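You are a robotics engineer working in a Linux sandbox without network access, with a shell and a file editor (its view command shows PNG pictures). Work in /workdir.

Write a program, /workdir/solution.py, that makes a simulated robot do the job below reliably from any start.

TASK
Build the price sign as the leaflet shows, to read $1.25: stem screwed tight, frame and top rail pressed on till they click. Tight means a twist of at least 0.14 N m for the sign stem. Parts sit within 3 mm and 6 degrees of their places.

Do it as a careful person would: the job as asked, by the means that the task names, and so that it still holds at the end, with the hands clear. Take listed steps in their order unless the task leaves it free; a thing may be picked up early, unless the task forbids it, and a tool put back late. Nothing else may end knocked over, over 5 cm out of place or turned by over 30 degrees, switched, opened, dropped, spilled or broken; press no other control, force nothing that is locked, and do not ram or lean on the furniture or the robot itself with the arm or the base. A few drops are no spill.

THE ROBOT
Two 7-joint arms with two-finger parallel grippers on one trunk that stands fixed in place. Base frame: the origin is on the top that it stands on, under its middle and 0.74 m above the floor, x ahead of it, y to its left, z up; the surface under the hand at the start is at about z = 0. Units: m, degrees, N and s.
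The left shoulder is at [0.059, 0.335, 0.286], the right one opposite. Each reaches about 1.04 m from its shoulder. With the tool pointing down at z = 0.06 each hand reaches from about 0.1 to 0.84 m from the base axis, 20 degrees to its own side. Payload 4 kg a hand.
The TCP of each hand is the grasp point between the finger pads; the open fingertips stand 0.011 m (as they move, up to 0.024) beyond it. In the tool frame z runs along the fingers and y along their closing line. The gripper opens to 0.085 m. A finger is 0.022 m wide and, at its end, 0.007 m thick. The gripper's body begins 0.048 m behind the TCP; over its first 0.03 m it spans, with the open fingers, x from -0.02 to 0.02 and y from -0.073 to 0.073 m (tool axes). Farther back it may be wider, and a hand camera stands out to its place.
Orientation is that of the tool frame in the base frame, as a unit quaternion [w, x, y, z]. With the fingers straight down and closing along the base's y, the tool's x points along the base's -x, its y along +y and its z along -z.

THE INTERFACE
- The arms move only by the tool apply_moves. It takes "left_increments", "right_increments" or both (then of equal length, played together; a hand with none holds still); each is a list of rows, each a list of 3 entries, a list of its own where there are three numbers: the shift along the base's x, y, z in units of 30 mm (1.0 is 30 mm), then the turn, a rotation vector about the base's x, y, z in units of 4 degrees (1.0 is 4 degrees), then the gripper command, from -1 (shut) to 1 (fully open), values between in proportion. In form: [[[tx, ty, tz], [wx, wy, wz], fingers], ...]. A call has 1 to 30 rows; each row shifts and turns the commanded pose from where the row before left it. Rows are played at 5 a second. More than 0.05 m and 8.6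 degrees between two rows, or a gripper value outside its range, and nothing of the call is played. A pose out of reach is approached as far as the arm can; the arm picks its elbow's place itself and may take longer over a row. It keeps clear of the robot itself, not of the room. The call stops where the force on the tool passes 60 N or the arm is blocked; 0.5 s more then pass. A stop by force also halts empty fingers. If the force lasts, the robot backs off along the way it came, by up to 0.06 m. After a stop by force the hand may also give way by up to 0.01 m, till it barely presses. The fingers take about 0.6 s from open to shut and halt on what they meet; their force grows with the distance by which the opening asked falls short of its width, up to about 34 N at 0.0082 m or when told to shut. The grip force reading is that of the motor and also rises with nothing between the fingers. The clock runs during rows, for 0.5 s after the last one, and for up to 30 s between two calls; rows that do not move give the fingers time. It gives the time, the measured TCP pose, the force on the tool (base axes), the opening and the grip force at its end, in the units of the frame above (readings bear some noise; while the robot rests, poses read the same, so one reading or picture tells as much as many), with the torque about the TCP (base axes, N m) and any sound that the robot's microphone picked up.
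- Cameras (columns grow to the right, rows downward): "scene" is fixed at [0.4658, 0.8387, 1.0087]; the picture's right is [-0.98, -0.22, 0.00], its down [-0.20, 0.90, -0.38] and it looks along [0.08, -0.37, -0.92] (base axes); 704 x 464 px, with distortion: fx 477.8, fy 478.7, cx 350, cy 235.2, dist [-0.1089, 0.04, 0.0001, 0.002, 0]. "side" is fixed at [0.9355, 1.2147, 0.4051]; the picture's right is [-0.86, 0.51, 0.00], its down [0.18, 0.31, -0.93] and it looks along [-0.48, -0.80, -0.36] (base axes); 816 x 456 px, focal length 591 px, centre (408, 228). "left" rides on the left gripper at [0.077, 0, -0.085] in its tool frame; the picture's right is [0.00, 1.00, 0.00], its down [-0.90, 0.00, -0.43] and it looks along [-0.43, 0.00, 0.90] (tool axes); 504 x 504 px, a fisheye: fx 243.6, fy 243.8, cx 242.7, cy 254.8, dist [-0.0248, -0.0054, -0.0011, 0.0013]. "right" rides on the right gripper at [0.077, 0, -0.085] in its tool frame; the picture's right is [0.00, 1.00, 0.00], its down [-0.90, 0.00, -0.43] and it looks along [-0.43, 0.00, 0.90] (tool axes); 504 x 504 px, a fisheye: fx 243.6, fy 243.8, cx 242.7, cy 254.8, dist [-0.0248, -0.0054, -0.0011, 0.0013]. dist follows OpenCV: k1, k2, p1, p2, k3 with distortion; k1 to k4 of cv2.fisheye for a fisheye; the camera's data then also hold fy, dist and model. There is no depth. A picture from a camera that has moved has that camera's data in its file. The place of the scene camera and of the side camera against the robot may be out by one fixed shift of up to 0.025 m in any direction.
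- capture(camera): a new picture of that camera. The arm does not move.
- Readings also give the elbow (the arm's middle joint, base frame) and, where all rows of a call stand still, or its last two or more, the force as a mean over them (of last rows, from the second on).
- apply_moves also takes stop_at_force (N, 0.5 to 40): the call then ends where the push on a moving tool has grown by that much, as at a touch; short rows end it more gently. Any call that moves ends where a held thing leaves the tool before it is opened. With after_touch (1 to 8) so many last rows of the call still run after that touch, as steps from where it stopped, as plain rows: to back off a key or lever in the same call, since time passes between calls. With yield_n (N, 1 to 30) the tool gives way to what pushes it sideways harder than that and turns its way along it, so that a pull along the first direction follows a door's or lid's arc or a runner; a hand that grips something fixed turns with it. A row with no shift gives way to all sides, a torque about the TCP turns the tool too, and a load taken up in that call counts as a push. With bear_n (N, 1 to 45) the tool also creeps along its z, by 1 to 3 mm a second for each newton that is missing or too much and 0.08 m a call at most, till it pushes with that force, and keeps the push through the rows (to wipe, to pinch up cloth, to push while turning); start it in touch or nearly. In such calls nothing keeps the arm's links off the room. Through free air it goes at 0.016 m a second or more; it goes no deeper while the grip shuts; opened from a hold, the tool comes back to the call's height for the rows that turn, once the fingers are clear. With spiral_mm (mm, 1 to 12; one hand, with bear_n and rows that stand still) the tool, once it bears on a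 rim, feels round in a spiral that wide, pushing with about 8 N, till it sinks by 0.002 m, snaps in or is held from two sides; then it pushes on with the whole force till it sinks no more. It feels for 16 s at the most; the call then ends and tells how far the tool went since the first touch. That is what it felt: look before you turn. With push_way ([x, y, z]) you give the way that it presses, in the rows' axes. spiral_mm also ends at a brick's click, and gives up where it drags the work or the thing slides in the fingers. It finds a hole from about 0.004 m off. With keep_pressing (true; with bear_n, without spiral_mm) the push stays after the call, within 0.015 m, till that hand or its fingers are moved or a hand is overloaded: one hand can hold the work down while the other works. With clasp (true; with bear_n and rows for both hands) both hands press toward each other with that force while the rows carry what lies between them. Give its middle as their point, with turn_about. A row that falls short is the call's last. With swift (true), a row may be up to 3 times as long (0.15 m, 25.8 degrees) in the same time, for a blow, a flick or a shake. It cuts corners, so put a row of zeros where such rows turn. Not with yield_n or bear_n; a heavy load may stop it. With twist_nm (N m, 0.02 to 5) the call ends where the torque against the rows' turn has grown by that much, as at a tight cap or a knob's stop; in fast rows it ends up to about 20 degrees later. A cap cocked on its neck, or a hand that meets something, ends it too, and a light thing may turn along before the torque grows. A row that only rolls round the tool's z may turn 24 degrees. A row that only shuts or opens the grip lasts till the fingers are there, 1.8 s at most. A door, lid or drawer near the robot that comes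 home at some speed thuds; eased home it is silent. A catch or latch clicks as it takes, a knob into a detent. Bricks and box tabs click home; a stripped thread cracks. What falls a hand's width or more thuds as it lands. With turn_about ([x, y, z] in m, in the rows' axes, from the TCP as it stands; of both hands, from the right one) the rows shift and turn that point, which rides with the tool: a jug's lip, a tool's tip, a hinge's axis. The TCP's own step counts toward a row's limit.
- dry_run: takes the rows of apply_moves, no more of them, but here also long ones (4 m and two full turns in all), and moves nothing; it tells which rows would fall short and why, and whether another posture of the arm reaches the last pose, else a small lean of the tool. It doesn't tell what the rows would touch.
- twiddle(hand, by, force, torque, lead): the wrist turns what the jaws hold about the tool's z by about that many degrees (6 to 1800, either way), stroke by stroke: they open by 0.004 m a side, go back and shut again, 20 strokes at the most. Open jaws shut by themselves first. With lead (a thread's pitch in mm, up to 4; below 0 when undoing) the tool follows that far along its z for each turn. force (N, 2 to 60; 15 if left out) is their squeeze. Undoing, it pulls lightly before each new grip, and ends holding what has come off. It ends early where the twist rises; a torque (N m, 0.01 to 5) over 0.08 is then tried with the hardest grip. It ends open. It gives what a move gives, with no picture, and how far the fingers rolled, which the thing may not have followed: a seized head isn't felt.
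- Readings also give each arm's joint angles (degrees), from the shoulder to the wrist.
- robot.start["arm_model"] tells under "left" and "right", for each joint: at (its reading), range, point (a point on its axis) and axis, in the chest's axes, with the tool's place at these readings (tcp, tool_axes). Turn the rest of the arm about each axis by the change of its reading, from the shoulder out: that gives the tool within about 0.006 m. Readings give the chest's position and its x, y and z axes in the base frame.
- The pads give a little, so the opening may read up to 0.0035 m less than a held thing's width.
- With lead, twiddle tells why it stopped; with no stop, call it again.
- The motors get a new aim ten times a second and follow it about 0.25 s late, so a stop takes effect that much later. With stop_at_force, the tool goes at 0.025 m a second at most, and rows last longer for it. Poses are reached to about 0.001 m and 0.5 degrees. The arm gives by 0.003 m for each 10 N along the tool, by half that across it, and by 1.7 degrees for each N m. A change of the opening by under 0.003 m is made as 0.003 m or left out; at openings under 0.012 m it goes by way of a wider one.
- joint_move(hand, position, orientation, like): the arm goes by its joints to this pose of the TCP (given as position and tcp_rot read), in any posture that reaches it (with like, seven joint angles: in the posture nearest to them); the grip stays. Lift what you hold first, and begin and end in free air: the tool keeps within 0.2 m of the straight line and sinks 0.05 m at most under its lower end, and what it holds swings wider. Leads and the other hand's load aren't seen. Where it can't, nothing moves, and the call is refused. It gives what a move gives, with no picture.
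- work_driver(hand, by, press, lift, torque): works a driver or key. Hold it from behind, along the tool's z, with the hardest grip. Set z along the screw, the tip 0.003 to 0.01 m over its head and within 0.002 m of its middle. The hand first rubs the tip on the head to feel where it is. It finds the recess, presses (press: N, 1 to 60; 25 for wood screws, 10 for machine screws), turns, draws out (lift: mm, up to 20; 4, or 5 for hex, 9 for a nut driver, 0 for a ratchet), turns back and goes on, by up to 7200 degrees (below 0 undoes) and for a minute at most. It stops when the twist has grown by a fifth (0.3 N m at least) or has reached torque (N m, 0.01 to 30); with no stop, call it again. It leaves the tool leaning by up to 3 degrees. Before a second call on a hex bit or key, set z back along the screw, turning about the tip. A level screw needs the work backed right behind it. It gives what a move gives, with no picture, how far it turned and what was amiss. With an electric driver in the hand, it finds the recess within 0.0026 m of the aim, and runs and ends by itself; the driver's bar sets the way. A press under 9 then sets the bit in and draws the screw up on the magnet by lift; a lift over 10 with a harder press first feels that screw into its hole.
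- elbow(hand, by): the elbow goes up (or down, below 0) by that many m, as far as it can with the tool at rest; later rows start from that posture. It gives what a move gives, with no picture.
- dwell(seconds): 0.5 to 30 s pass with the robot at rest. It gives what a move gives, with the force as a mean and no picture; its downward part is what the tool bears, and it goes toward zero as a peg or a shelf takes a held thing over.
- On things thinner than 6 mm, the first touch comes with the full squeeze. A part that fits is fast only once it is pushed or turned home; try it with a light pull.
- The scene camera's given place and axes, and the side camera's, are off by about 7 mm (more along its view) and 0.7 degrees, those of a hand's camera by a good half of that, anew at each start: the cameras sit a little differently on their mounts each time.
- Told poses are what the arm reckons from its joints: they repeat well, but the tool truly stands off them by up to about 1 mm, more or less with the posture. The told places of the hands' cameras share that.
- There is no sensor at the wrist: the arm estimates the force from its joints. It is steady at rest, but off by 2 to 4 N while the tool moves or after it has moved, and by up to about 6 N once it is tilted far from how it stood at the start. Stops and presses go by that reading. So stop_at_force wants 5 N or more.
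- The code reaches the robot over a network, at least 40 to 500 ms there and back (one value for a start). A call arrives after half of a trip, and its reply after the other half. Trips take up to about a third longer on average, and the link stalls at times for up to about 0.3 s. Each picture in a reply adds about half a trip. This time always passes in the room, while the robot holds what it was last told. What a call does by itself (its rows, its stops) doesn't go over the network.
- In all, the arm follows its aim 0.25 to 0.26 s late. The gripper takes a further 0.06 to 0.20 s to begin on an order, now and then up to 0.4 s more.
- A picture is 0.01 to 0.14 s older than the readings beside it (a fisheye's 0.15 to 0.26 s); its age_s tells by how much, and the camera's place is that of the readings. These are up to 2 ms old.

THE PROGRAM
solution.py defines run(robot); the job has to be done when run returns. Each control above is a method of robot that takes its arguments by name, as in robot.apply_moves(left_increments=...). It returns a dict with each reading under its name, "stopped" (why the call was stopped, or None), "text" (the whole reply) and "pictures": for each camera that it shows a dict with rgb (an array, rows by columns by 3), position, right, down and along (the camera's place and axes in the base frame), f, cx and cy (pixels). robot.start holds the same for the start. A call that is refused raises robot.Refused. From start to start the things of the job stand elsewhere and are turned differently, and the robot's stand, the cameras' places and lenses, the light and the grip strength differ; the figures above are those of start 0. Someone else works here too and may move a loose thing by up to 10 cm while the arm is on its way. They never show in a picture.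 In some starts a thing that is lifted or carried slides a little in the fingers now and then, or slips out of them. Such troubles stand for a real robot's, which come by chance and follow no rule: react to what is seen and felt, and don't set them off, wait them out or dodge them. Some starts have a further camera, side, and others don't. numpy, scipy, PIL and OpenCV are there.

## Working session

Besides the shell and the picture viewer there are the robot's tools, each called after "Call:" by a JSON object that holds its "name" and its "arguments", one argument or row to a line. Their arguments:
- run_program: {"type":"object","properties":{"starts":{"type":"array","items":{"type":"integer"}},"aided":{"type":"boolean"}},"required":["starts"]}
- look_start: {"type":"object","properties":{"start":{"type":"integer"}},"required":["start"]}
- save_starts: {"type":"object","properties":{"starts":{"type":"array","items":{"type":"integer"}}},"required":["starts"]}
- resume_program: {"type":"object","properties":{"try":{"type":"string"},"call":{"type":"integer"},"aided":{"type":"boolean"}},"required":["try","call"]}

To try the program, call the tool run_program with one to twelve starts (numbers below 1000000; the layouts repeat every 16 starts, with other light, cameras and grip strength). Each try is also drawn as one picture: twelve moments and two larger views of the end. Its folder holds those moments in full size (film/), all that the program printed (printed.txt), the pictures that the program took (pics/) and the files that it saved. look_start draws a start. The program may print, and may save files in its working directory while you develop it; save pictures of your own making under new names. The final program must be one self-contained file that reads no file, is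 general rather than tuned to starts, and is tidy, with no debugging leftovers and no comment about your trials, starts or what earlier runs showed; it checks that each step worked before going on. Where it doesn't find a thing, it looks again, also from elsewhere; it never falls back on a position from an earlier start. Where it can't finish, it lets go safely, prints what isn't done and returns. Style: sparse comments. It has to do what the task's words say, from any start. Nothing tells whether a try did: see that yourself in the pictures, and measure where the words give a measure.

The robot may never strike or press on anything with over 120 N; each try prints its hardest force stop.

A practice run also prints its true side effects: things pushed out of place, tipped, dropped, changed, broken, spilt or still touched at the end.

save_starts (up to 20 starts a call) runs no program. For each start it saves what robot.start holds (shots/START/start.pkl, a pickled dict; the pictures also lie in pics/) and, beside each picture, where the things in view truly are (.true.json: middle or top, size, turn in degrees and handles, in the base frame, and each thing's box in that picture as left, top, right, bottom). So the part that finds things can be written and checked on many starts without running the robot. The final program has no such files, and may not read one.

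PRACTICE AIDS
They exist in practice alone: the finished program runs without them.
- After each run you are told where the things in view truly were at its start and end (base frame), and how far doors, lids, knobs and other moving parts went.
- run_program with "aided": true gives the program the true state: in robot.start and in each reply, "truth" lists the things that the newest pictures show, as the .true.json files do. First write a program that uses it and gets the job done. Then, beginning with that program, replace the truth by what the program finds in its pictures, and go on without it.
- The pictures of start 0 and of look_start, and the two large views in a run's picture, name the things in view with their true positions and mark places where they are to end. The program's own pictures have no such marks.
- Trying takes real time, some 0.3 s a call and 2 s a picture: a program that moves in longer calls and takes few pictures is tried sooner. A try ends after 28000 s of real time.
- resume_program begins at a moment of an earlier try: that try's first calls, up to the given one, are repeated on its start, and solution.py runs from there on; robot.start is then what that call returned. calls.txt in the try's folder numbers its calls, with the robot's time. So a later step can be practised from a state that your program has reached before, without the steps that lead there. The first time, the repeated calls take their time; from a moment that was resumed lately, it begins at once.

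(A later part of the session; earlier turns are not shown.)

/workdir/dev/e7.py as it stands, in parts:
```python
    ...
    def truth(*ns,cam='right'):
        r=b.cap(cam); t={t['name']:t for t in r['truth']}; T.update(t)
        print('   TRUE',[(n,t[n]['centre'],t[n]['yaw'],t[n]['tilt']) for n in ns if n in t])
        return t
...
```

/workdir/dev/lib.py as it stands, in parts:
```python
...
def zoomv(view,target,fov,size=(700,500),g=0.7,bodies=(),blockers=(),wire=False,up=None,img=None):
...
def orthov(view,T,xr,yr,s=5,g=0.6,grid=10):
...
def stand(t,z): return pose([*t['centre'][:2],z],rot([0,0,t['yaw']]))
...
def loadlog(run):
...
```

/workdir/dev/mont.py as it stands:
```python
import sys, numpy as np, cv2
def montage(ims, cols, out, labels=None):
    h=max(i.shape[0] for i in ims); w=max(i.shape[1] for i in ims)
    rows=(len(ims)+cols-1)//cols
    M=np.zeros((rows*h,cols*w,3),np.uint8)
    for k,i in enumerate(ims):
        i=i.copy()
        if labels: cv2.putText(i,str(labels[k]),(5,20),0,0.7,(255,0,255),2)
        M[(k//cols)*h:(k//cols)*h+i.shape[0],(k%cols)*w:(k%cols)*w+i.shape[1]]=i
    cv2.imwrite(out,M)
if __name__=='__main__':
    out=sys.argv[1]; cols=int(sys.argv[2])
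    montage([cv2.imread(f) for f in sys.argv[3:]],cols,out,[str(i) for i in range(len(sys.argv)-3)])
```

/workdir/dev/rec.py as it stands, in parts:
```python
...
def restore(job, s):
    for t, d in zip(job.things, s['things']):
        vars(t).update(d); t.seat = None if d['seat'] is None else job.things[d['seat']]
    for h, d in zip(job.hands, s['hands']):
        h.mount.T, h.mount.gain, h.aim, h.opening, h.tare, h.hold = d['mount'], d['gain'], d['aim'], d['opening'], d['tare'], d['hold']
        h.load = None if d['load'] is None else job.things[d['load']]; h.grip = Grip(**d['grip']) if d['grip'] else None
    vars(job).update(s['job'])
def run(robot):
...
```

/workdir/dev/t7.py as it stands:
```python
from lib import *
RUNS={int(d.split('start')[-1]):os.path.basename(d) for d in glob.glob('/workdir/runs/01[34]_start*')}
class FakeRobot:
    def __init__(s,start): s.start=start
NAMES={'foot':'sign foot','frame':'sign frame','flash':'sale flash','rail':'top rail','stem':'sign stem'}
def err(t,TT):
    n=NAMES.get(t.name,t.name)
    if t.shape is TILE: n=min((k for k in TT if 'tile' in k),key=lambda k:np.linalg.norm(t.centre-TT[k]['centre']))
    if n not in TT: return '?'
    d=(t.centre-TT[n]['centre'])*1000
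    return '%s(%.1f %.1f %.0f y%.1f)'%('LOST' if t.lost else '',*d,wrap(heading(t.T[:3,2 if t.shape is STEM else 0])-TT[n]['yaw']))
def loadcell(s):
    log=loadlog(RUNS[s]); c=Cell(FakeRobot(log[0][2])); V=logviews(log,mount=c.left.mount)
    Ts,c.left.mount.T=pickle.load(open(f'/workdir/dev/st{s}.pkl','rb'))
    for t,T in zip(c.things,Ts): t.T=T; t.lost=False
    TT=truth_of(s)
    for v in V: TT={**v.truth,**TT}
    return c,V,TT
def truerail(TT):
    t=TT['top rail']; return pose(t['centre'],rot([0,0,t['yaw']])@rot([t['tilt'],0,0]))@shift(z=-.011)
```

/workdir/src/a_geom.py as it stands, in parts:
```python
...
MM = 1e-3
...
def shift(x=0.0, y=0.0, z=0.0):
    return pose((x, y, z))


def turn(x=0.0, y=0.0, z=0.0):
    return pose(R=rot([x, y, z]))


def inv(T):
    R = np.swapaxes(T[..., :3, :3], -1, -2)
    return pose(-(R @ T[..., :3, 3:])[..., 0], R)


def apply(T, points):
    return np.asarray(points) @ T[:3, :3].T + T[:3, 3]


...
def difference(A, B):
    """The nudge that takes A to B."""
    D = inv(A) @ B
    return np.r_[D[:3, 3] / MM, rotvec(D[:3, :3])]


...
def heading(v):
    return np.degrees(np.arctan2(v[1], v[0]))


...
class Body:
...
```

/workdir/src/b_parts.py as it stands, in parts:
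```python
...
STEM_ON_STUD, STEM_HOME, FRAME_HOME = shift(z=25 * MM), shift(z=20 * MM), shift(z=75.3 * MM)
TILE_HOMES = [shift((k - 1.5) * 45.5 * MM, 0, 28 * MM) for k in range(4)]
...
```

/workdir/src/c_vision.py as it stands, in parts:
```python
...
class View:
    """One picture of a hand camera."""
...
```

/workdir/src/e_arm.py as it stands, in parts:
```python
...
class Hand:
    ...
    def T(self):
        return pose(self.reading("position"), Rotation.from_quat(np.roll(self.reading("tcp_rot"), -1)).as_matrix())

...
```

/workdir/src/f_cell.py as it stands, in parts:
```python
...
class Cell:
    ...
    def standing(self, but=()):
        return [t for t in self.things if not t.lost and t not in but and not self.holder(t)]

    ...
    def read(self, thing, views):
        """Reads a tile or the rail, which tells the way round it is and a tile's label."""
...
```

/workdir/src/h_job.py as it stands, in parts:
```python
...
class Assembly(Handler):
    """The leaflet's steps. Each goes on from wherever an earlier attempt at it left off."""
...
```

```bash
cd /workdir; grep -v -E "candidate|located" runs/017_start1/notes.txt | sed 's/ 0\.00//g; s/ -0\.00//g' | cut -c1-130 | head -75
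```

```text
#13 follow numeral block: 0.94 0.41 1.61 -0.11 ERR -1.4 -0.2 -0.5 y-0.5
#13 read tile: 1. 0.92 0.48 0.41
#13 read tile: 2 0.94 0.57 0.51
#13 read tile: 7 0.94 0.62 0.60
#13 read tile: $ 0.96 0.15
#13 read tile: 5 0.95 0.72 0.44
#13 read tile: 9 0.94 0.69 0.58
#17 attitude stem: 0.71 0.47 0.16 0.20 ERR -1.2 6.6 24.0 y-88.8
#17 follow stem: 0.78 0.12 0.27 -0.13 ERR -1.2 -0.1 0.0 y0.7
#20 follow stem: 0.64 0.01 0.84 -0.03 ERR -1.0 0.7 0.0 y0.7
#23 grip stem: 24.00 0.28 -0.21 0.57 -0.03 0.16 0.12
#27 hold stem: 0.63 -0.59 0.76 -0.20 0.32 0.42 1.98 ERR -1.5 0.1 0.8 y80.0
#40 attitude stem: 0.58 0.40 0.11 0.05 ERR -12.2 1.0 24.0 y-0.1
#40 follow stem: 0.71 0.17 -0.95 -0.57 ERR -0.1 0.3 0.0 y90.0
#43 follow stem: 0.85 -0.54 -0.59 -0.48 ERR -0.6 -0.6 0.0 y-89.6
#46 grip stem: 23.20 -0.34 0.07 0.17 0.05 -0.11
#51 hold stem: 0.18 0.69 0.70 0.18 1.42 1.19 2.77 ERR -0.7 -0.5 0.9 y-79.1
#51 follow foot: 0.71 -0.01 -3.97 0.12 ERR 1.0 -2.8 -0.8 y19.6
#53 hold stem: 0.10 -1.40 -3.13 -0.60 1.59 1.43 2.85 ERR -1.0 0.0 0.7 y-58.8
#53 follow foot: 0.44 -0.99 0.17 -0.23 ERR 0.2 -3.4 -0.8 y19.4
#54 aim stem: -0.42 0.39 -0.91 -0.15 0.10 0.12
#55 felt stem: 9.41
#56 spiralled stem: 2.41
#61 follow foot: 0.69 0.61 0.47 -0.16 ERR 1.2 -2.6 -0.8 y19.3
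#61 adjust stem: 0.31 -0.12 1.36 0.47 ERR 1.1 -2.7 -0.1 y75.3
#64 follow foot: 0.75 0.48 3.77 -0.19 ERR -1.3 0.2 -0.8 y19.1
#67 twiddle stem: None 720.00
#68 twiddle stem: the twist at the wrist rose to the torque asked for 682.00
#69 twiddle stem: the twist at the wrist rose to the torque asked for 2.00
#74 twist stem: 0.50
#77 snags frame: 0 ERR -1.8 -0.6 -0.0 y0.3
#79 follow fitting block: 0.91 -0.24 1.40 -0.17 ERR -0.9 -0.9 -0.5 y0.1
#79 adjust frame: 0.93 -0.01 0.03 -0.06 0.07 ERR -0.8 -1.7 -0.0 y0.2
#82 follow fitting block: 0.75 -0.76 -1.32 0.07 ERR -1.0 0.6 -0.5 y0.2
#85 grip frame: 12.00 -0.37 -0.15 -0.87 -0.16 -0.04 -0.04
#89 hold frame: 0.68 -0.12 0.58 -0.33 0.47 1.43 1.21 ERR -0.9 -0.2 0.6 y-0.0
#89 follow foot: 0.91 1.40 -0.57 0.02 ERR -0.9 0.9 -0.8 y20.1
#91 hold frame: 0.69 0.31 0.31 -0.39 0.56 1.46 1.24 ERR -0.5 0.7 -0.5 y-0.0
#91 follow foot: 0.83 -0.67 -0.13 0.02 ERR -1.3 0.3 -0.8 y20.1
#92 aim frame: -0.20 -0.52 -0.79 0.23 0.04 0.10
#94 felt frame: 1.95
#96 press frame: snap 143.40
#102 follow numeral block: 0.96 0.13 0.38 ERR -1.3 -0.5 -0.5 y-0.5
#102 adjust tile $: 0.93 0.07 0.03 0.06 ERR -1.3 -1.0 -0.0 y-0.5
#102 read tile $: $ 0.96 0.17 ERR -1.3 -1.0 -0.0 y-0.5
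#105 follow numeral block: 0.91 -0.53 -0.92 0.08 ERR -1.4 0.5 -0.5 y-0.4
#108 grip tile $: 4.00 -0.13 -0.15 0.39 -0.09 0.07 -0.05
#112 hold tile $: 0.89 0.75 -0.03 -0.72 1.37 1.29 1.23 ERR -1.4 -0.7 -0.4 y-0.1
#112 follow foot: 0.60 -3.51 2.01 0.40 ERR -2.1 1.0 -0.8 y19.5
#116 hold tile $: 0.94 1.66 -0.35 1.07 1.61 2.60 2.88 ERR -8.2 -6.8 -3.6 y0.1
#116 follow foot: 0.54 0.15 -1.61 -1.14 ERR -2.8 -1.9 -6.8 y19.4
#117 aim tile $: 0.13 0.03 0.02 -0.13 -0.02 -0.27
#118 felt tile $: 48.62
#119 spiralled tile $: 32.02
#124 hold tile $: 0.90 2.67 2.16 1.51 1.46 1.80 2.86 ERR -7.2 -4.9 -3.3 y-0.7
#124 follow foot: 0.53 1.16 0.68 1.25 ERR -2.5 -0.6 -5.8 y19.6
#125 aim tile $: -1.28 -0.17 1.50 -0.05 -0.47 0.11
#126 felt tile $: 47.76
#127 spiralled tile $: 39.58
#128 TROUBLE foot: the tile $ does not go in ERR -2.5 -0.6 -5.8 y19.6
#141 hold tile $: 0.97 3.94 2.00 7.84 1.48 2.26 1.83 ERR -3.5 -2.2 -2.4 y-0.2
#141 follow foot: 0.62 -0.18 1.09 -0.35 ERR -1.9 1.2 -0.8 y19.4
#145 hold tile $: 0.84 0.63 -0.74 0.94 1.63 2.55 2.80 ERR -2.4 -1.5 -8.4 y-0.7
#145 follow foot: 0.48 -0.27 -0.78 0.74 ERR -2.5 -0.5 -3.8 y19.2
#146 aim tile $: 1.07 0.72 -0.72 -0.01 0.24 0.36
#147 felt tile $: 36.69
#149 spiralled tile $: 27.61
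#153 hold tile $: 0.95 0.71 -0.91 0.84 1.65 2.36 2.85 ERR -2.0 -0.6 -8.5 y-1.0
#153 follow foot: 0.57 1.65 -0.98 0.83 ERR -2.7 0.2 -2.8 y19.0
#156 aim tile $: 0.59 -0.61 -0.23 0.15
#157 felt tile $: 38.43
#158 spiralled tile $: 28.43
#161 TROUBLE foot: the tile $ does not go in ERR -2.7 0.2 -2.8 y19.0
#171 TROUBLE foot: the left arm has no free way ERR -1.2 0.4 -0.8 y19.4
#180 TROUBLE foot: the left arm did not reach its aim ERR -1.2 0.4 -0.8 y19.4
```

```bash
cd /workdir/dev; cat > replay.py <<'E'
from t7 import *
import lib
exec(open('/workdir/dev/rec.py').read().split('def snapshot')[1].split('def run(robot)')[0].join(['def snapshot','']))
class Run:
    def __init__(s,run):
        s.log=loadlog(run); s.states=pickle.load(open(glob.glob(f'/workdir/runs/{run}')[0]+'/states.pkl','rb'))
    def at(s,k,before=False):
        """job as it stood after it had digested call k (or before the call), and that call's view"""
        j=Assembly(FakeRobot(s.log[0][2])); restore(j,s.states[k-before])
        for n,kw,r in s.log[:k+1]:
            if isinstance(r,dict): j.reply.update(r)
        r=s.log[k][2]; v=None
        for h in j.hands:
            if isinstance(r,dict) and h.name in r['pictures']:
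                v=View(r['pictures'][h.name],h.width,h.mount); v.truth={t['name']:t for t in r.get('truth',[])}
                if h.load: v.load=Body(h.load.shape,v.tool@h.hold)
        return j,v
    def pic(s,k,what,fov=70,size=(500,500),before=False,**kw):
        j,v=s.at(k,before); t=next(t for t in j.things if t.name==what); B=[b for b in j.standing() if b.root is t.root]+[v.load]*bool(v.load)
        return zoomv(v,t.centre,fov,size,bodies=B,blockers=j.standing(),up=-v.T[:3,1],**kw)
    def calls(s,a,b,h='left'):
        for k in range(a,b+1):
            n,kw,r=s.log[k]
            print(k,n,{x:(len(y) if 'incr' in x else y) for x,y in kw.items()},*([r] if isinstance(r,str) else [r.get(h+'_'+x,'') for x in('position','force','width')]+[(r.get('stopped') or '')[:70],r.get('heard','')]))
E
python - <<'E'
from replay import *
R=Run('017_start1'); R.calls(109,120)
cv2.imwrite('m.png',np.vstack([np.hstack([R.pic(k,n,f,(460,460)) for k,n,f in row]) for row in (((51,'foot',75),(53,'foot',80),(61,'foot',55)),((89,'foot',90),(112,'frame',95),(116,'frame',95)))]))
E
```

```text
109 apply_moves {'left_increments': 7} [0.3976, 0.3069, 0.0973] [-0.2, -1.7, -2.1] 0.004  
110 apply_moves {'left_increments': 5} [0.3972, 0.3073, 0.1417] [1.6, -0.8, -0.4] 0.004  
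111 apply_moves {'left_increments': 20} [0.666, 0.4804, 0.2686] [-1.1, -1.6, -1.6] 0.004  
112 capture {'camera': 'left'}     
113 apply_moves {'left_increments': 5} [0.6633, 0.4786, 0.2407] [-0.3, -1.3, 16.2] 0.004  
114 apply_moves {'left_increments': 2} [0.659, 0.4773, 0.2199] [-0.4, -1.7, 4.5] 0.004  
115 apply_moves {'left_increments': 2} [0.6602, 0.4768, 0.2231] [-2.4, -3.9, -0.8] 0.004  
116 capture {'camera': 'left'}     
117 apply_moves {'left_increments': 2} [0.6624, 0.4751, 0.2234] [-2.3, -3.1, -0.5] 0.004  
118 apply_moves {'left_increments': 12, 'stop_at_force': 8} [0.6637, 0.4754, 0.222] [-2.1, -3.1, 2.9] 0.004 stopped in row 3 (left hand): the force on the tool changed by as much 
119 apply_moves {'left_increments': 6, 'bear_n': 8, 'push_way': [0, 0, -1], 'spiral_mm': 3} [0.6567, 0.4689, 0.2045] [-3.3, -2.9, 1.7] 0.004 stopped in row 6 (left hand): it sank and bears again, or is held from 
120 apply_moves {'left_increments': 6} [0.656, 0.4693, 0.2249] [-1.5, -4.5, 0.1] 0.004  
```

View /workdir/dev/m.png

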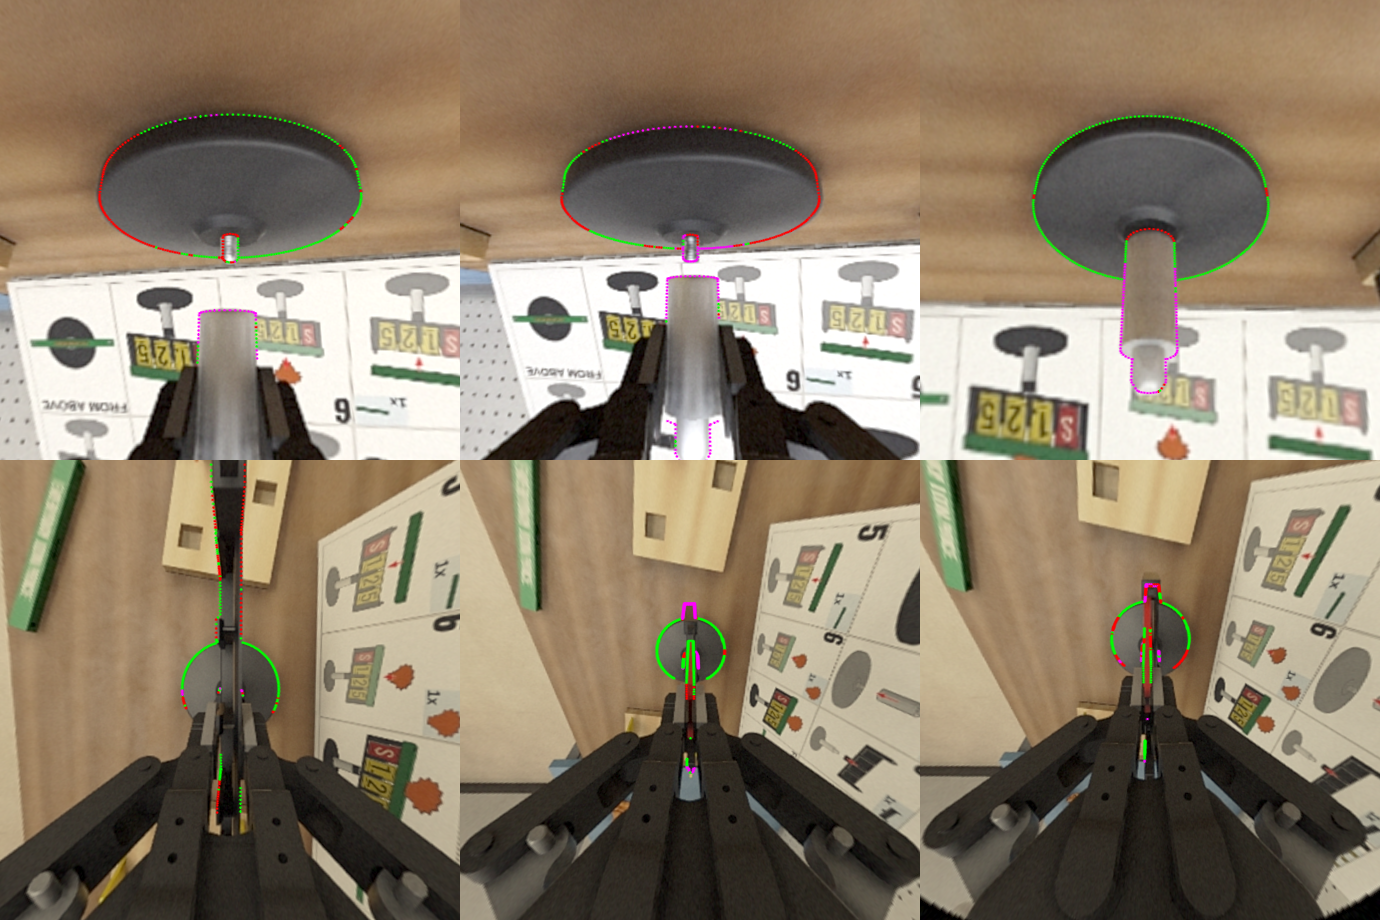

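```bash
cd /workdir/dev; python - <<'E'
from replay import *
R=Run('017_start1'); R.calls(92,100)
for k in (89,91,102,105,112,116,124,131,133,135,141):
    r=R.log[k][2]
    T={t['name']:t for t in r.get('truth',[])}
    print(k,[(n[5:9],T[n]['centre'],T[n]['yaw'],T[n]['tilt']) for n in ('sign frame','sign foot','sign stem') if n in T])
for k in (92,93,94,95,96,97):
    j,_=R.at(k); print(k,difference(j.foot.T@turn(z=heading(j.frame.T[:3,0])-heading(j.foot.T[:3,0]))@FRAME_HOME,j.frame.T), j.reply['left_moment'],j.left.T[:3,2])
j,_=R.at(112); print(j.frame.centre)
E
```

```text
92 apply_moves {'left_increments': 2} [0.609, 0.4233, 0.1646] [0.8, -1.4, -0.6] 0.012  
93 apply_moves {'left_increments': 6, 'stop_at_force': 8} [0.6104, 0.4231, 0.1446] [-1.2, -2.0, 5.2] 0.012  
94 apply_moves {'left_increments': 1} [0.6103, 0.423, 0.1449] [-0.3, -1.7, 0.5] 0.012  
95 apply_moves {'left_increments': 6, 'bear_n': 28, 'push_way': [0, 0, -1]} [0.6103, 0.4232, 0.1434] [-9.8, -4.4, 27.1] 0.012  snap
96 apply_moves {'left_increments': 3} [0.607, 0.4207, 0.1437] [5.3, 1.6, -4.1] 0.012  
97 apply_moves {'left_increments': 1} [0.6078, 0.4213, 0.1432] [0.8, -1.3, -0.2] 0.0212  
98 apply_moves {'left_increments': 5} [0.5957, 0.4094, 0.1715] [-0.2, -0.4, -0.5] 0.0212  
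99 apply_moves {'left_increments': 2} [0.6009, 0.4141, 0.1703] [-0.7, -1.3, 0.7] 0.0212  
100 apply_moves {'left_increments': 4} [0.5917, 0.4053, 0.1971] [0.5, -1.7, -1.3] 0.0212  
89 [('fram', [0.617, 0.431, 0.165], -135.0, 0), ('foot', [0.619, 0.431, 0.016], -152.0, 0), ('stem', [0.619, 0.431, 0.056], 137.0, 0)]
91 [('fram', [0.618, 0.431, 0.154], -135.0, 0), ('foot', [0.619, 0.431, 0.016], -152.0, 0), ('stem', [0.619, 0.431, 0.056], 137.0, 0)]
102 [('fram', [0.616, 0.429, 0.129], -135.0, 0), ('foot', [0.616, 0.429, 0.016], -151.0, 0), ('stem', [0.616, 0.429, 0.056], 137.0, 0)]
105 [('fram', [0.616, 0.429, 0.129], -135.0, 0), ('foot', [0.616, 0.429, 0.016], -151.0, 0), ('stem', [0.616, 0.429, 0.056], 137.0, 0)]
112 [('fram', [0.616, 0.429, 0.129], -135.0, 0), ('foot', [0.616, 0.429, 0.016], -151.0, 0), ('stem', [0.616, 0.429, 0.056], 137.0, 0)]
116 [('fram', [0.626, 0.439, 0.134], -135.0, 6), ('foot', [0.618, 0.431, 0.022], -152.0, 6), ('stem', [0.621, 0.434, 0.061], 137.0, 6)]
124 [('fram', [0.626, 0.437, 0.134], -135.0, 5), ('foot', [0.618, 0.431, 0.021], -151.0, 5), ('stem', [0.621, 0.433, 0.061], 137.0, 5)]
131 [('fram', [0.619, 0.428, 0.129], -132.0, 0), ('foot', [0.619, 0.428, 0.016], -149.0, 0), ('stem', [0.619, 0.428, 0.056], 140.0, 0)]
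133 [('fram', [0.619, 0.428, 0.129], -132.0, 0), ('foot', [0.619, 0.428, 0.016], -149.0, 0), ('stem', [0.619, 0.428, 0.056], 140.0, 0)]
135 [('fram', [0.619, 0.428, 0.129], -132.0, 0), ('foot', [0.619, 0.428, 0.016], -149.0, 0), ('stem', [0.619, 0.428, 0.056], 140.0, 0)]
141 [('fram', [0.619, 0.428, 0.129], -132.0, 0), ('foot', [0.619, 0.428, 0.016], -149.0, 0), ('stem', [0.619, 0.428, 0.056], 140.0, 0)]
92 [ 0.47 -0.82 21.64 -0.25  0.04  0.  ] [0.15, 0.26, 0.16] [ 0.29  0.3  -0.91]
93 [-0.24  0.69  1.62  0.04 -0.08  0.  ] [-0.04, 0.16, 0.39] [ 0.3   0.29 -0.91]
94 [-0.26  0.63  1.95  0.    0.06 -0.  ] [-0.01, -0.01, 0.41] [ 0.3   0.3  -0.91]
95 [-1.13  0.63  0.57  0.13  0.66 -0.  ] [0.27, 0.24, 0.35] [ 0.3  0.3 -0.9]
96 [ 0.  0. -0.  0.  0. -0.] [0.28, 0.17, 0.28] [ 0.3  0.3 -0.9]
97 [ 0.  0. -0.  0.  0. -0.] [0.14, 0.15, 0.3] [ 0.3   0.3  -0.91]
[0.61 0.43 0.13]
```

```bash
cd /workdir/dev; python - <<'E'
from replay import *
R=Run('017_start1')
j,v=R.at(112); t=j.left.load
print(difference(j.frame.T@TILE_HOMES[0],t.T), apply(inv(j.frame.T),v.T[:3,3])/MM)
tt=v.truth['dollar tile']; tf=v.truth['sign frame']; print(tt['centre'],tt['yaw'],tt['tilt'],tf['size'],apply(inv(stand(tf,.075)),np.array(tt['centre']))/MM)
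a=zoomv(v,apply(j.frame.T,[-.09,0,.09]),26,(380,700),up=-v.T[:3,1],g=.55); b=zoomv(v,apply(j.frame.T,[-.09,0,.09]),26,(380,700),bodies=[j.frame,v.load],up=-v.T[:3,1],wire=True,g=.55)
j,v=R.at(79)
c=orthov(v,j.frame.T@shift(y=-.00575)@turn(x=90),(-108,-30),(10,115),s=700/105,g=.5)[:700]
cv2.imwrite('m.png',np.hstack([a,b,c]))
E
```

```text
[-3.88  1.53 94.86  0.02 -0.66 -0.57] [-150.97    2.98  283.42]
[0.667, 0.481, 0.23] -135.0 0 [0.201, 0.024, 0.108] [-72.83  -0.71 155.  ]
```

View /workdir/dev/m.png

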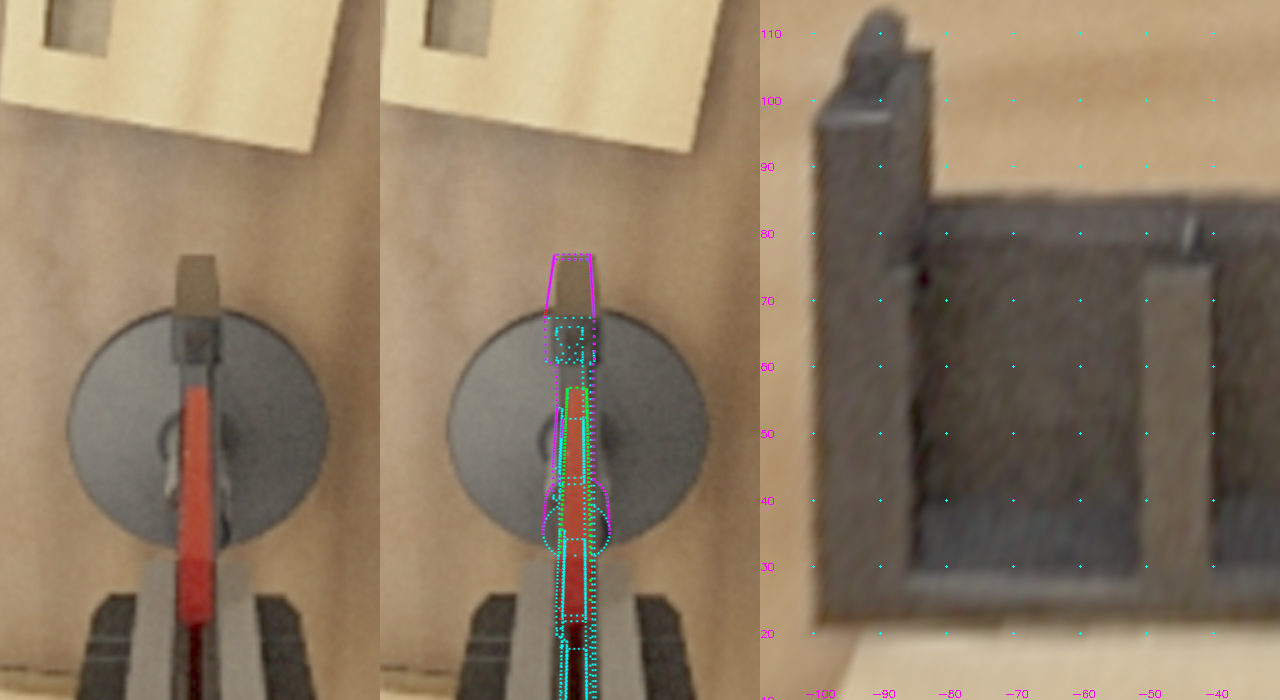

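```bash
cd /workdir && wc -l src/*.py dev/*.py && cat src/a_geom.py src/b_parts.py
```

```text
   211 src/a_geom.py
   168 src/b_parts.py
   217 src/c_vision.py
   146 src/d_search.py
   202 src/e_arm.py
   214 src/f_cell.py
   307 src/g_handling.py
   189 src/h_job.py
    88 dev/base.py
     7 dev/build.py
    24 dev/e1.py
    27 dev/e2.py
    34 dev/e3.py
    17 dev/e4.py
    12 dev/e5.py
    38 dev/e6.py
    29 dev/e7.py
     9 dev/e8.py
    93 dev/lib.py
   132 dev/mock.py
    13 dev/mont.py
    55 dev/rec.py
    24 dev/replay.py
    14 dev/t1.py
    11 dev/t10.py
    18 dev/t11.py
    18 dev/t12.py
    11 dev/t13.py
     6 dev/t14.py
    15 dev/t15.py
     7 dev/t16.py
    14 dev/t17.py
    27 dev/t2.py
    26 dev/t3.py
    12 dev/t4.py
     7 dev/t5.py
    11 dev/t6.py
    20 dev/t7.py
    25 dev/t8.py
    16 dev/t9.py
    36 dev/view.py
  2550 total
"""Builds the price sign: stem, frame, the tiles of $1.25, top rail and sale flash."""
import functools
import itertools

import cv2
import numpy as np
from scipy.spatial import ConvexHull
from scipy.spatial.transform import Rotation

MM = 1e-3
X, Y, UP = np.eye(3)


# ---------------------------------------------------------------- geometry

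def unit(v):
    v = np.asarray(v, float)
    return v / (np.linalg.norm(v, axis=-1, keepdims=True) + 1e-12)


def rot(degrees):
    return Rotation.from_rotvec(np.radians(degrees)).as_matrix()


def rotvec(R):
    return np.degrees(Rotation.from_matrix(R).as_rotvec())


def pose(p=(0, 0, 0), R=np.eye(3)):
    T = np.zeros(np.broadcast_shapes(np.shape(p)[:-1], np.shape(R)[:-2]) + (4, 4))
    T[..., :3, :3], T[..., :3, 3], T[..., 3, 3] = R, p, 1
    return T


def shift(x=0.0, y=0.0, z=0.0):
    return pose((x, y, z))


def turn(x=0.0, y=0.0, z=0.0):
    return pose(R=rot([x, y, z]))


def inv(T):
    R = np.swapaxes(T[..., :3, :3], -1, -2)
    return pose(-(R @ T[..., :3, 3:])[..., 0], R)


def apply(T, points):
    return np.asarray(points) @ T[:3, :3].T + T[:3, 3]


def moved(T, by):
    return pose(T[..., :3, 3] + by, T[..., :3, :3])


def nudged(T, d):
    """T shifted by d[:3] mm and turned by d[3:] degrees, in its own axes."""
    return T @ pose(d[..., :3] * MM, rot(d[..., 3:]))


def difference(A, B):
    """The nudge that takes A to B."""
    D = inv(A) @ B
    return np.r_[D[:3, 3] / MM, rotvec(D[:3, :3])]


def gap(A, B):
    return np.linalg.norm(A[:3, 3] - B[:3, 3]), np.linalg.norm(rotvec(A[:3, :3].T @ B[:3, :3]))


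def dot(a, b):
    return (a * b).sum(-1)


def angle(a, b):
    return np.degrees(np.arccos(np.clip(dot(unit(a), unit(b)), -1, 1)))


def angle_about(a, b, axis):
    return np.degrees(np.arctan2(dot(np.cross(a, b), axis), dot(a, b) - dot(a, axis) * dot(b, axis)))


def heading(v):
    return np.degrees(np.arctan2(v[1], v[0]))


def wrap(a):
    return (a + 180) % 360 - 180


def direction(azimuth, elevation=0.0):
    a, e = np.radians([azimuth, elevation])
    return np.array([np.cos(a) * np.cos(e), np.sin(a) * np.cos(e), np.sin(e)])


def axes(z, x):
    z = unit(z)
    x = unit(x - z * (z @ x))
    return np.c_[x, np.cross(z, x), z]


def swing(a, b):
    """The shortest turn from direction a to b, as a rotation vector."""
    return unit(np.cross(a, b)) * angle(a, b)


def between(A, B, step, sweep=7.0, long_way=False):
    """Even steps from pose A to B: the z axis swings the short way while the pose rolls about it."""
    tilt, way = swing(A[:3, 2], B[:3, 2]), B[:3, 3] - A[:3, 3]
    roll = angle_about(rot(tilt) @ A[:3, 0], B[:3, 0], B[:3, 2])
    roll -= np.copysign(360, roll) * long_way
    count = np.ceil(max(1, np.linalg.norm(way) / step, np.hypot(np.linalg.norm(tilt), roll) / sweep))
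    t = np.arange(1, count + 1)[:, None] / count
    return pose(A[:3, 3] + t * way, rot(t * tilt) @ A[:3, :3] @ rot(t * roll * UP))


class Solid:
    """A convex piece of a part, given by its corners in mm."""

    def __init__(self, corners, colour=None):
        corners = np.array(corners, float) * MM
        hull = ConvexHull(corners)
        self.colour, self.corners = colour, corners[hull.vertices]
        self.planes = hull.equations[np.unique(np.round(hull.equations, 6) + 0.0, axis=0, return_index=True)[1]]
        self.centre = (corners.min(0) + corners.max(0)) / 2
        self.radius = np.linalg.norm(corners - self.centre, axis=1).max()
        self.edges = []
        for i, (face, others) in enumerate(zip(hull.simplices, hull.neighbors)):
            for k, j in enumerate(others):
                n, m = hull.equations[i, :3], hull.equations[j, :3]
                if i < j and n @ m < 0.9999:
                    self.edges.append((*corners[np.delete(face, k)], n, m))

    def entry(self, origin, rays, margin=0.0):
        """How far along each ray the solid begins (inf for a miss)."""
        out = np.full(len(rays), np.inf)
        to = self.centre - origin
        near = np.flatnonzero(to @ to - (rays @ to) ** 2 < (self.radius + 2 * abs(margin)) ** 2)
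        if len(near):
            rate = rays[near] @ self.planes[:, :3].T
            rate[np.abs(rate) < 1e-9] = 1e-9
            t = (margin - self.planes[:, :3] @ origin - self.planes[:, 3]) / rate
            first, last = np.where(rate < 0, t, 0).max(1), np.where(rate > 0, t, np.inf).min(1)
            out[near] = np.where(first < last, first, np.inf)
        return out

    def distance(self, points):
        """A lower bound on the distance of each point from the solid."""
        return (points @ self.planes[:, :3].T + self.planes[:, 3]).max(-1)


def box(x, y, z, colour=None):
    spans = [(-s / 2, s / 2) if np.isscalar(s) else s for s in (x, y, z)]
    return Solid(list(itertools.product(*spans)), colour)


def lathe(profile, colour=None, sides=36):
    a = np.arange(sides) * 2 * np.pi / sides
    grow = 2 / (1 + np.cos(np.pi / sides))
    return Solid([(grow * r * np.cos(t), grow * r * np.sin(t), z) for r, z in profile for t in a], colour)


class Shape:
    """A part as convex solids, with points sampled along their edges."""

    def __init__(self, solids, step=2.0):
        self.solids = solids
        rows = []
        for solid in solids:
            for a, b, n, m in solid.edges if solid.colour else ():
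                count = max(1, round(np.linalg.norm(b - a) / (step * MM)))
                for t in (np.arange(count) + 0.5) / count:
                    rows.append((a + t * (b - a), unit(b - a), n, m, solid.colour))
        self.points, self.along, self.side_a, self.side_b, self.colours = map(np.array, zip(*rows) if rows else [()] * 5)
        self.colour = solids[0].colour
        self.corners = np.vstack([s.corners for s in solids])
        self.skin = np.vstack([np.linspace(a, b, 2 + int(np.linalg.norm(b - a) / 0.008))
                               for s in solids for a, b, _, _ in s.edges])
        self.skin = self.skin[np.unique(np.round(self.skin / 0.002), axis=0, return_index=True)[1]]
        self.low, self.high = self.corners.min(0), self.corners.max(0)
        self.centre, self.radius = (self.low + self.high) / 2, np.linalg.norm(self.high - self.low) / 2


class Body:
    def __init__(self, shape, T):
        self.shape, self.T = shape, T

    @property
    def centre(self):
        return apply(self.T, self.shape.centre)

    @property
    def heights(self):
        z = self.shape.corners @ self.T[2, :3] + self.T[2, 3]
        return z.min(), z.max()

    def entry(self, origin, rays, margin=0.0, colour=None):
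        origin, rays = apply(inv(self.T), origin), rays @ self.T[:3, :3]
        hits = [s.entry(origin, rays, margin) for s in self.shape.solids if colour in (None, s.colour)]
        return np.min(hits, axis=0) if hits else np.full(len(rays), np.inf)

    def distance(self, points, limit=0.03):
        """The least distance of the points from the body, or the limit if they are all farther."""
        points = apply(inv(self.T), points)
        points = points[((points > self.shape.low - limit) & (points < self.shape.high + limit)).all(1)]
        return min([limit] + [s.distance(points).min() for s in self.shape.solids if len(points)])

    def clearance(self, other, limit=0.03):
        if np.linalg.norm(self.centre - other.centre) > self.shape.radius + other.shape.radius + limit:
            return limit
        return other.distance(apply(self.T, self.shape.skin), self.distance(apply(other.T, other.shape.skin), limit))


# ---------------------------------------------------------------- the parts (mm; x right, y back, z up)

CAMERA = pose((0.0768, 0, -0.0851), np.c_[Y, -direction(0, 25.5), direction(180, 64.5)])


def fingertip(width):
    """How far (m) the fingertips stand beyond the TCP at that opening."""
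    return 0.0245 - 0.057 + np.sqrt(0.057 ** 2 - (width / 2 - 0.0055) ** 2)


@functools.lru_cache(None)
def gripper_shape(width, whole):
    w, tip = width / 2 / MM, fingertip(width) / MM
    solids = [box(76, 80, (-150, -64)), box(44, 76, (-66, -56))]
    if whole:
        solids += [lathe([(50, -355), (50, -145)], sides=10), box((38, 105), 36, (-135, -85)),
                   box((-56, -38), 60, (-138, -88)), box((38, 88), 92, (-185, -138))]
    for s in (-1, 1):
        solids.append(Solid([(x, s * y, z) for x in (-11, 11) for y, z in
                             ((w, tip), (w + 8, tip), (w + 15, tip - 12), (w + 15, tip - 40), (w, tip - 38))]))
        solids.append(Solid([(x, s * y, z) for x in (-19, 19) for y, z in
                             ((w + 2, tip - 38), (w + 30, tip - 38), (w / 2 + 52, -78), (6, -82))]))
    return Shape(solids)


def gripper(T, width, whole=True):
    return Body(gripper_shape(round(width, 3), whole), T)


def block_shape(x, y):
    return Shape([box(x, y, (18.8, 19), "wood"), box(x - 0.2, y - 0.2, (0, 18.8))], 3)


def frame_shape():
    solids = [lathe([(12, 0), (12, 21)], "black", 24), box(201, 11.5, (20, 28), "black"),
              Solid([(x, y, z) for x in (-90, 90) for y, z in ((3, 28), (5.75, 28), (5.75, 74), (5, 74), (3, 69))], "black")]
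    for x in (-45.5, 0, 45.5):
        solids += [box((x - 1, x + 1), (-4, 3), (28, 72), "black"), box((x - 5, x + 5), (-5.75, -4), (28, 74), "black")]
    for s in (-1, 1):
        solids += [box((s * 89.5, s * 100.5), 11.5, (28, 98), "black"),
                   box((s * 86, s * 91), (-5.75, -4), (28, 74), "black"),
                   Solid([(s * 95 + a * r, b * r, z) for a in (-1, 1) for b in (-1, 1)
                          for r, z in ((3, 97), (3, 104.5), (1.4, 108))], "black")]
    return Shape(solids)


def flash_shape():
    star = [(42 * k * np.cos(a), 45 + 28 * k * np.sin(a))
            for a, k in zip(np.radians(np.arange(0, 360, 15)), itertools.cycle((1, 0.82)))]
    plates = [star[1::2]] + [[star[i - 1], star[i], star[i + 1], (0, 45)] for i in range(0, 24, 2)]
    return Shape([Solid([(x, y, z) for x, z in plate for y in (-1.5, 1.5)], "orange") for plate in plates]
                 + [box(36, 3, (12, 30), "orange"), box(24, 3, (0, 13), "orange")], 1.5)


FOOT = Shape([lathe([(60, 1.5), (59.9, 10.4), (57.8, 12.5), (17, 15.5)], "black", 72),
              lathe([(16.5, 15), (13.5, 20)], "black", 24), lathe([(3.6, 20), (3.6, 31), (2.7, 32)], "shiny", 16)], 1.5)
STEM = Shape([lathe([(12, 0), (12, 56)], "steel"), lathe([(7, 56), (7, 69), (5, 72)], "steel", 24)], 1.5)
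FRAME, FLASH = frame_shape(), flash_shape()
RAIL = Shape([box(207, 16, (0, 22), "green")])
TILE = Shape([box(40, 4, (0, 66), "tile")], 1.5)
NUMERAL_BLOCK, FITTING_BLOCK = block_shape(130, 170), block_shape(190, 125)
LEAFLET = Shape([Solid([(x, y, z) for x in (-210, 210) for y, z in ((0, 1), (0.5, 1), (134, 265), (134.5, 265))], "white"),
                 Solid([(x, y, z) for x in (-208, 208) for y, z in ((2, 0), (135, 262), (195, 0))])], 6)
LEAFLET_FOOTPRINT = Shape([box(420, (0, 40), (0, 1), "white"), box(420, (40, 300), (0, 1))], 50)

BLOCK_SLOTS = [shift(x * MM, y * MM, 5 * MM) for y in (70, 0, -70) for x in (-36, 36)]
FRAME_IN_BLOCK, FLASH_IN_BLOCK = shift(0, 40 * MM, 5 * MM), shift(-40 * MM, -35 * MM, 7 * MM)
STEM_ON_STUD, STEM_HOME, FRAME_HOME = shift(z=25 * MM), shift(z=20 * MM), shift(z=75.3 * MM)
TILE_HOMES = [shift((k - 1.5) * 45.5 * MM, 0, 28 * MM) for k in range(4)]
RAIL_HOME, FLASH_HOME = shift(z=98 * MM), shift(z=10 * MM)
PRICE = ("$", "1.", "2", "5")

GLYPHS = dict(zip(("$", "1.", "2", "5", "7", "9"), np.array([[[".+#".index(c) for c in word] for word in row.split()] for row in """
    ............. ............. ............. ............. ............. .............
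    ......+...... ....++....... ....++##+.... ...#######+.. ...######+... ....++#+.....
    ....####+.... ..+###+...... ...#######... ...#######+.. ...#######... ...######....
    ...######+... .+####+...... ..+##+..##+.. ...##+....... .......##+... ..+##..+##...
    ..+##..+##... ....##+...... ..+##...###.. ...##........ .......##+... ..##+...##...
    ..+##...#+... ....##+...... ..+#+...###.. ...##........ .......##.... ..##....##+..
    ...##+....... ....##+...... ........##+.. ...##++++.... ......+##.... ..##....##+..
    ...+###...... ....##+...... .......+##... ...#######... ......###.... ..##+...##+..
    .....###+.... ....##+...... ......+##+... ...##+..##+.. ......##+.... ..+##+++##+..
    ......+##.... ....##+...... ......###.... ........+##.. ......##..... ...+###+##+..
    .......+##... ....##+...... .....###..... .........##.. .....+##..... ........##+..
    ..+#+...##... ....##+...... ....+##+..... .........##.. .....+##..... ........##+..
    ...##...##... ....##+...... ...+##+...... ..+#+...+##.. .....##+..... ..+#....##...
    ...+##+##+... ....##+..+#+. ..+###....... ..+##...+#+.. .....##...... ..##+..+##...
    ....++#++.... ....##+..+##. ..########+.. ...###++##... ....+##...... ..+##++##+...
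    ............. ....++...+++. ..########+.. ....+####+... ....+##...... ...+####+....
    """.strip().splitlines()]).transpose(1, 0, 2)))
RAIL_GAPS = (-1.7, 29.3)


class Grip:
    """A pose of the tool in a part's axes, with the width (m) that it holds and the opening to come with."""

    def __init__(self, T, width, opening, cost):
        self.T, self.width, self.opening, self.cost = T, width, opening, cost


def grips(cost, width, opening, closing, way, deepest, tilts=(0,)):
    """Grips that come along `way`, or tilted from it about the closing line, with the pads reaching `deepest`."""
    found = []
    for tilt, side in itertools.product(tilts, (1, -1)):
        along = rot(closing * tilt) @ way
        tip = (deepest - way * 11 * abs(np.sin(np.radians(tilt)))) * MM
        R = axes(along, side * np.cross(closing, along))
        found.append(Grip(pose(tip - along * fingertip(width * MM), R), width * MM, opening * MM,
                          cost + abs(tilt - tilts[0]) / 80))
    return found


def either(make):
    return make(1) + make(-1)


def flipped(shape, T, about):
    """The pose, and the pose turned over about each of these axes through the shape's middle."""
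    return [T] + [T @ pose(shape.centre, rot(180 * axis)) @ pose(-shape.centre) for axis in about]


class Kind:
    """A part's shape with the turns that leave it alike to the eye, its ways of lying, and its grips."""

    def __init__(self, shape, flips=(), tips=(0,), holds=()):
        self.shape, self.flips, self.grips = shape, flips, holds
        self.rests = [moved(T, -UP * apply(T, shape.corners)[:, 2].min()) for T in [turn(x=a) for a in tips]]


STEM_KIND = Kind(STEM, [Y], (-90, 0), grips(0, 24, 45, X, Y, (0, 10.5, 28), (-40, -30, -50, -10, 15, 35))
                 + [g for a in range(0, 180, 30) for g in grips(0, 24, 45, direction(a), -UP, (0, 0, 28))])
FRAME_KIND = Kind(FRAME, [UP], (93.3, -93.3), grips(0, 11.5, 32, Y, -UP, (0, 0, 41), (0, 12, -12, 24, -24))
                  + either(lambda s: either(lambda t: grips(2, 54, 72, UP, s * Y, (t * 45.5, s * 4, 47), (0, 20, -20))))
                  + either(lambda s: grips(2, 24, 45, X, s * Y, (0, s * 10, 7), (0, s * 25)))
                  + either(lambda s: grips(3, 11.5, 36, Y, s * X, (s * -76, 0, 45), (0, 25, -25))))
TILE_KIND = Kind(TILE, [X, Y, UP], (90, -90), grips(0, 4, 20, Y, -UP, (0, 0, 48), (0, 15, -15, 30, -30))
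                 + grips(2, 4, 26, Y, UP, (0, 0, 22), (0, 25, -25, 45, -45))
                 + either(lambda s: grips(2, 4, 26, Y, s * X, (0, 0, 13), (0, s * -25)))
                 + either(lambda s: [g for z in (13, 33, 53)
                                     for g in grips(2, 40, 50, X, s * Y, (0, s * 1.7, z), (0, 20, -20))])
                 + either(lambda s: grips(3, 66, 76, UP, s * Y, (0, s * 1.7, 33), (0, 15, -15))))
FLASH_KIND = Kind(FLASH, [UP], (90, -90), grips(0, 3, 20, Y, -UP, (0, 0, 45), (0, 12, -12, 24, -24, 36, -36))
                  + either(lambda s: grips(2, 3, 26, Y, s * X, (s * -18, 0, 42), (0, 25, -25)))
                  + either(lambda s: grips(2, 24, 34, X, s * Y, (0, s * 1.2, -1.5), (0, s * 20)))
                  + either(lambda s: grips(3, 73, 84, UP, s * Y, (0, s * 1.2, 36.5), (0, 20, -20))))
RAIL_KIND = Kind(RAIL, [Y], (90, -90, 0), grips(0, 16, 36, Y, -UP, (0, 0, 5), (0, 15, -15, 30, -30))
                 + either(lambda s: grips(0, 22, 40, UP, s * Y, (0, s * -2.2, 11)))
                 + either(lambda s: grips(1, 22, 40, UP, s * Y, (0, s * 6, 11), (0, 25, -25)))
                 + grips(2, 16, 36, Y, UP, (0, 0, 18), (0, 25, -25))
                 + either(lambda s: grips(3, 16, 40, Y, s * X, (s * -80, 0, 11), (0, 25, -25))))


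class Thing(Body):
    """A thing on the bench, and what is known of it."""

    def __init__(self, name, kind, seat=None, place=np.eye(4)):
        super().__init__(kind.shape, place)
        self.name, self.kind, self.seat, self.label = name, kind, seat, None
        self.lost, self.fallen, self.askew, self.way_known = True, False, False, False

    @property
    def root(self):
        return self.seat.root if self.seat else self

    def lose(self):
        self.lost, self.fallen, self.way_known, self.seat = True, True, False, None
```

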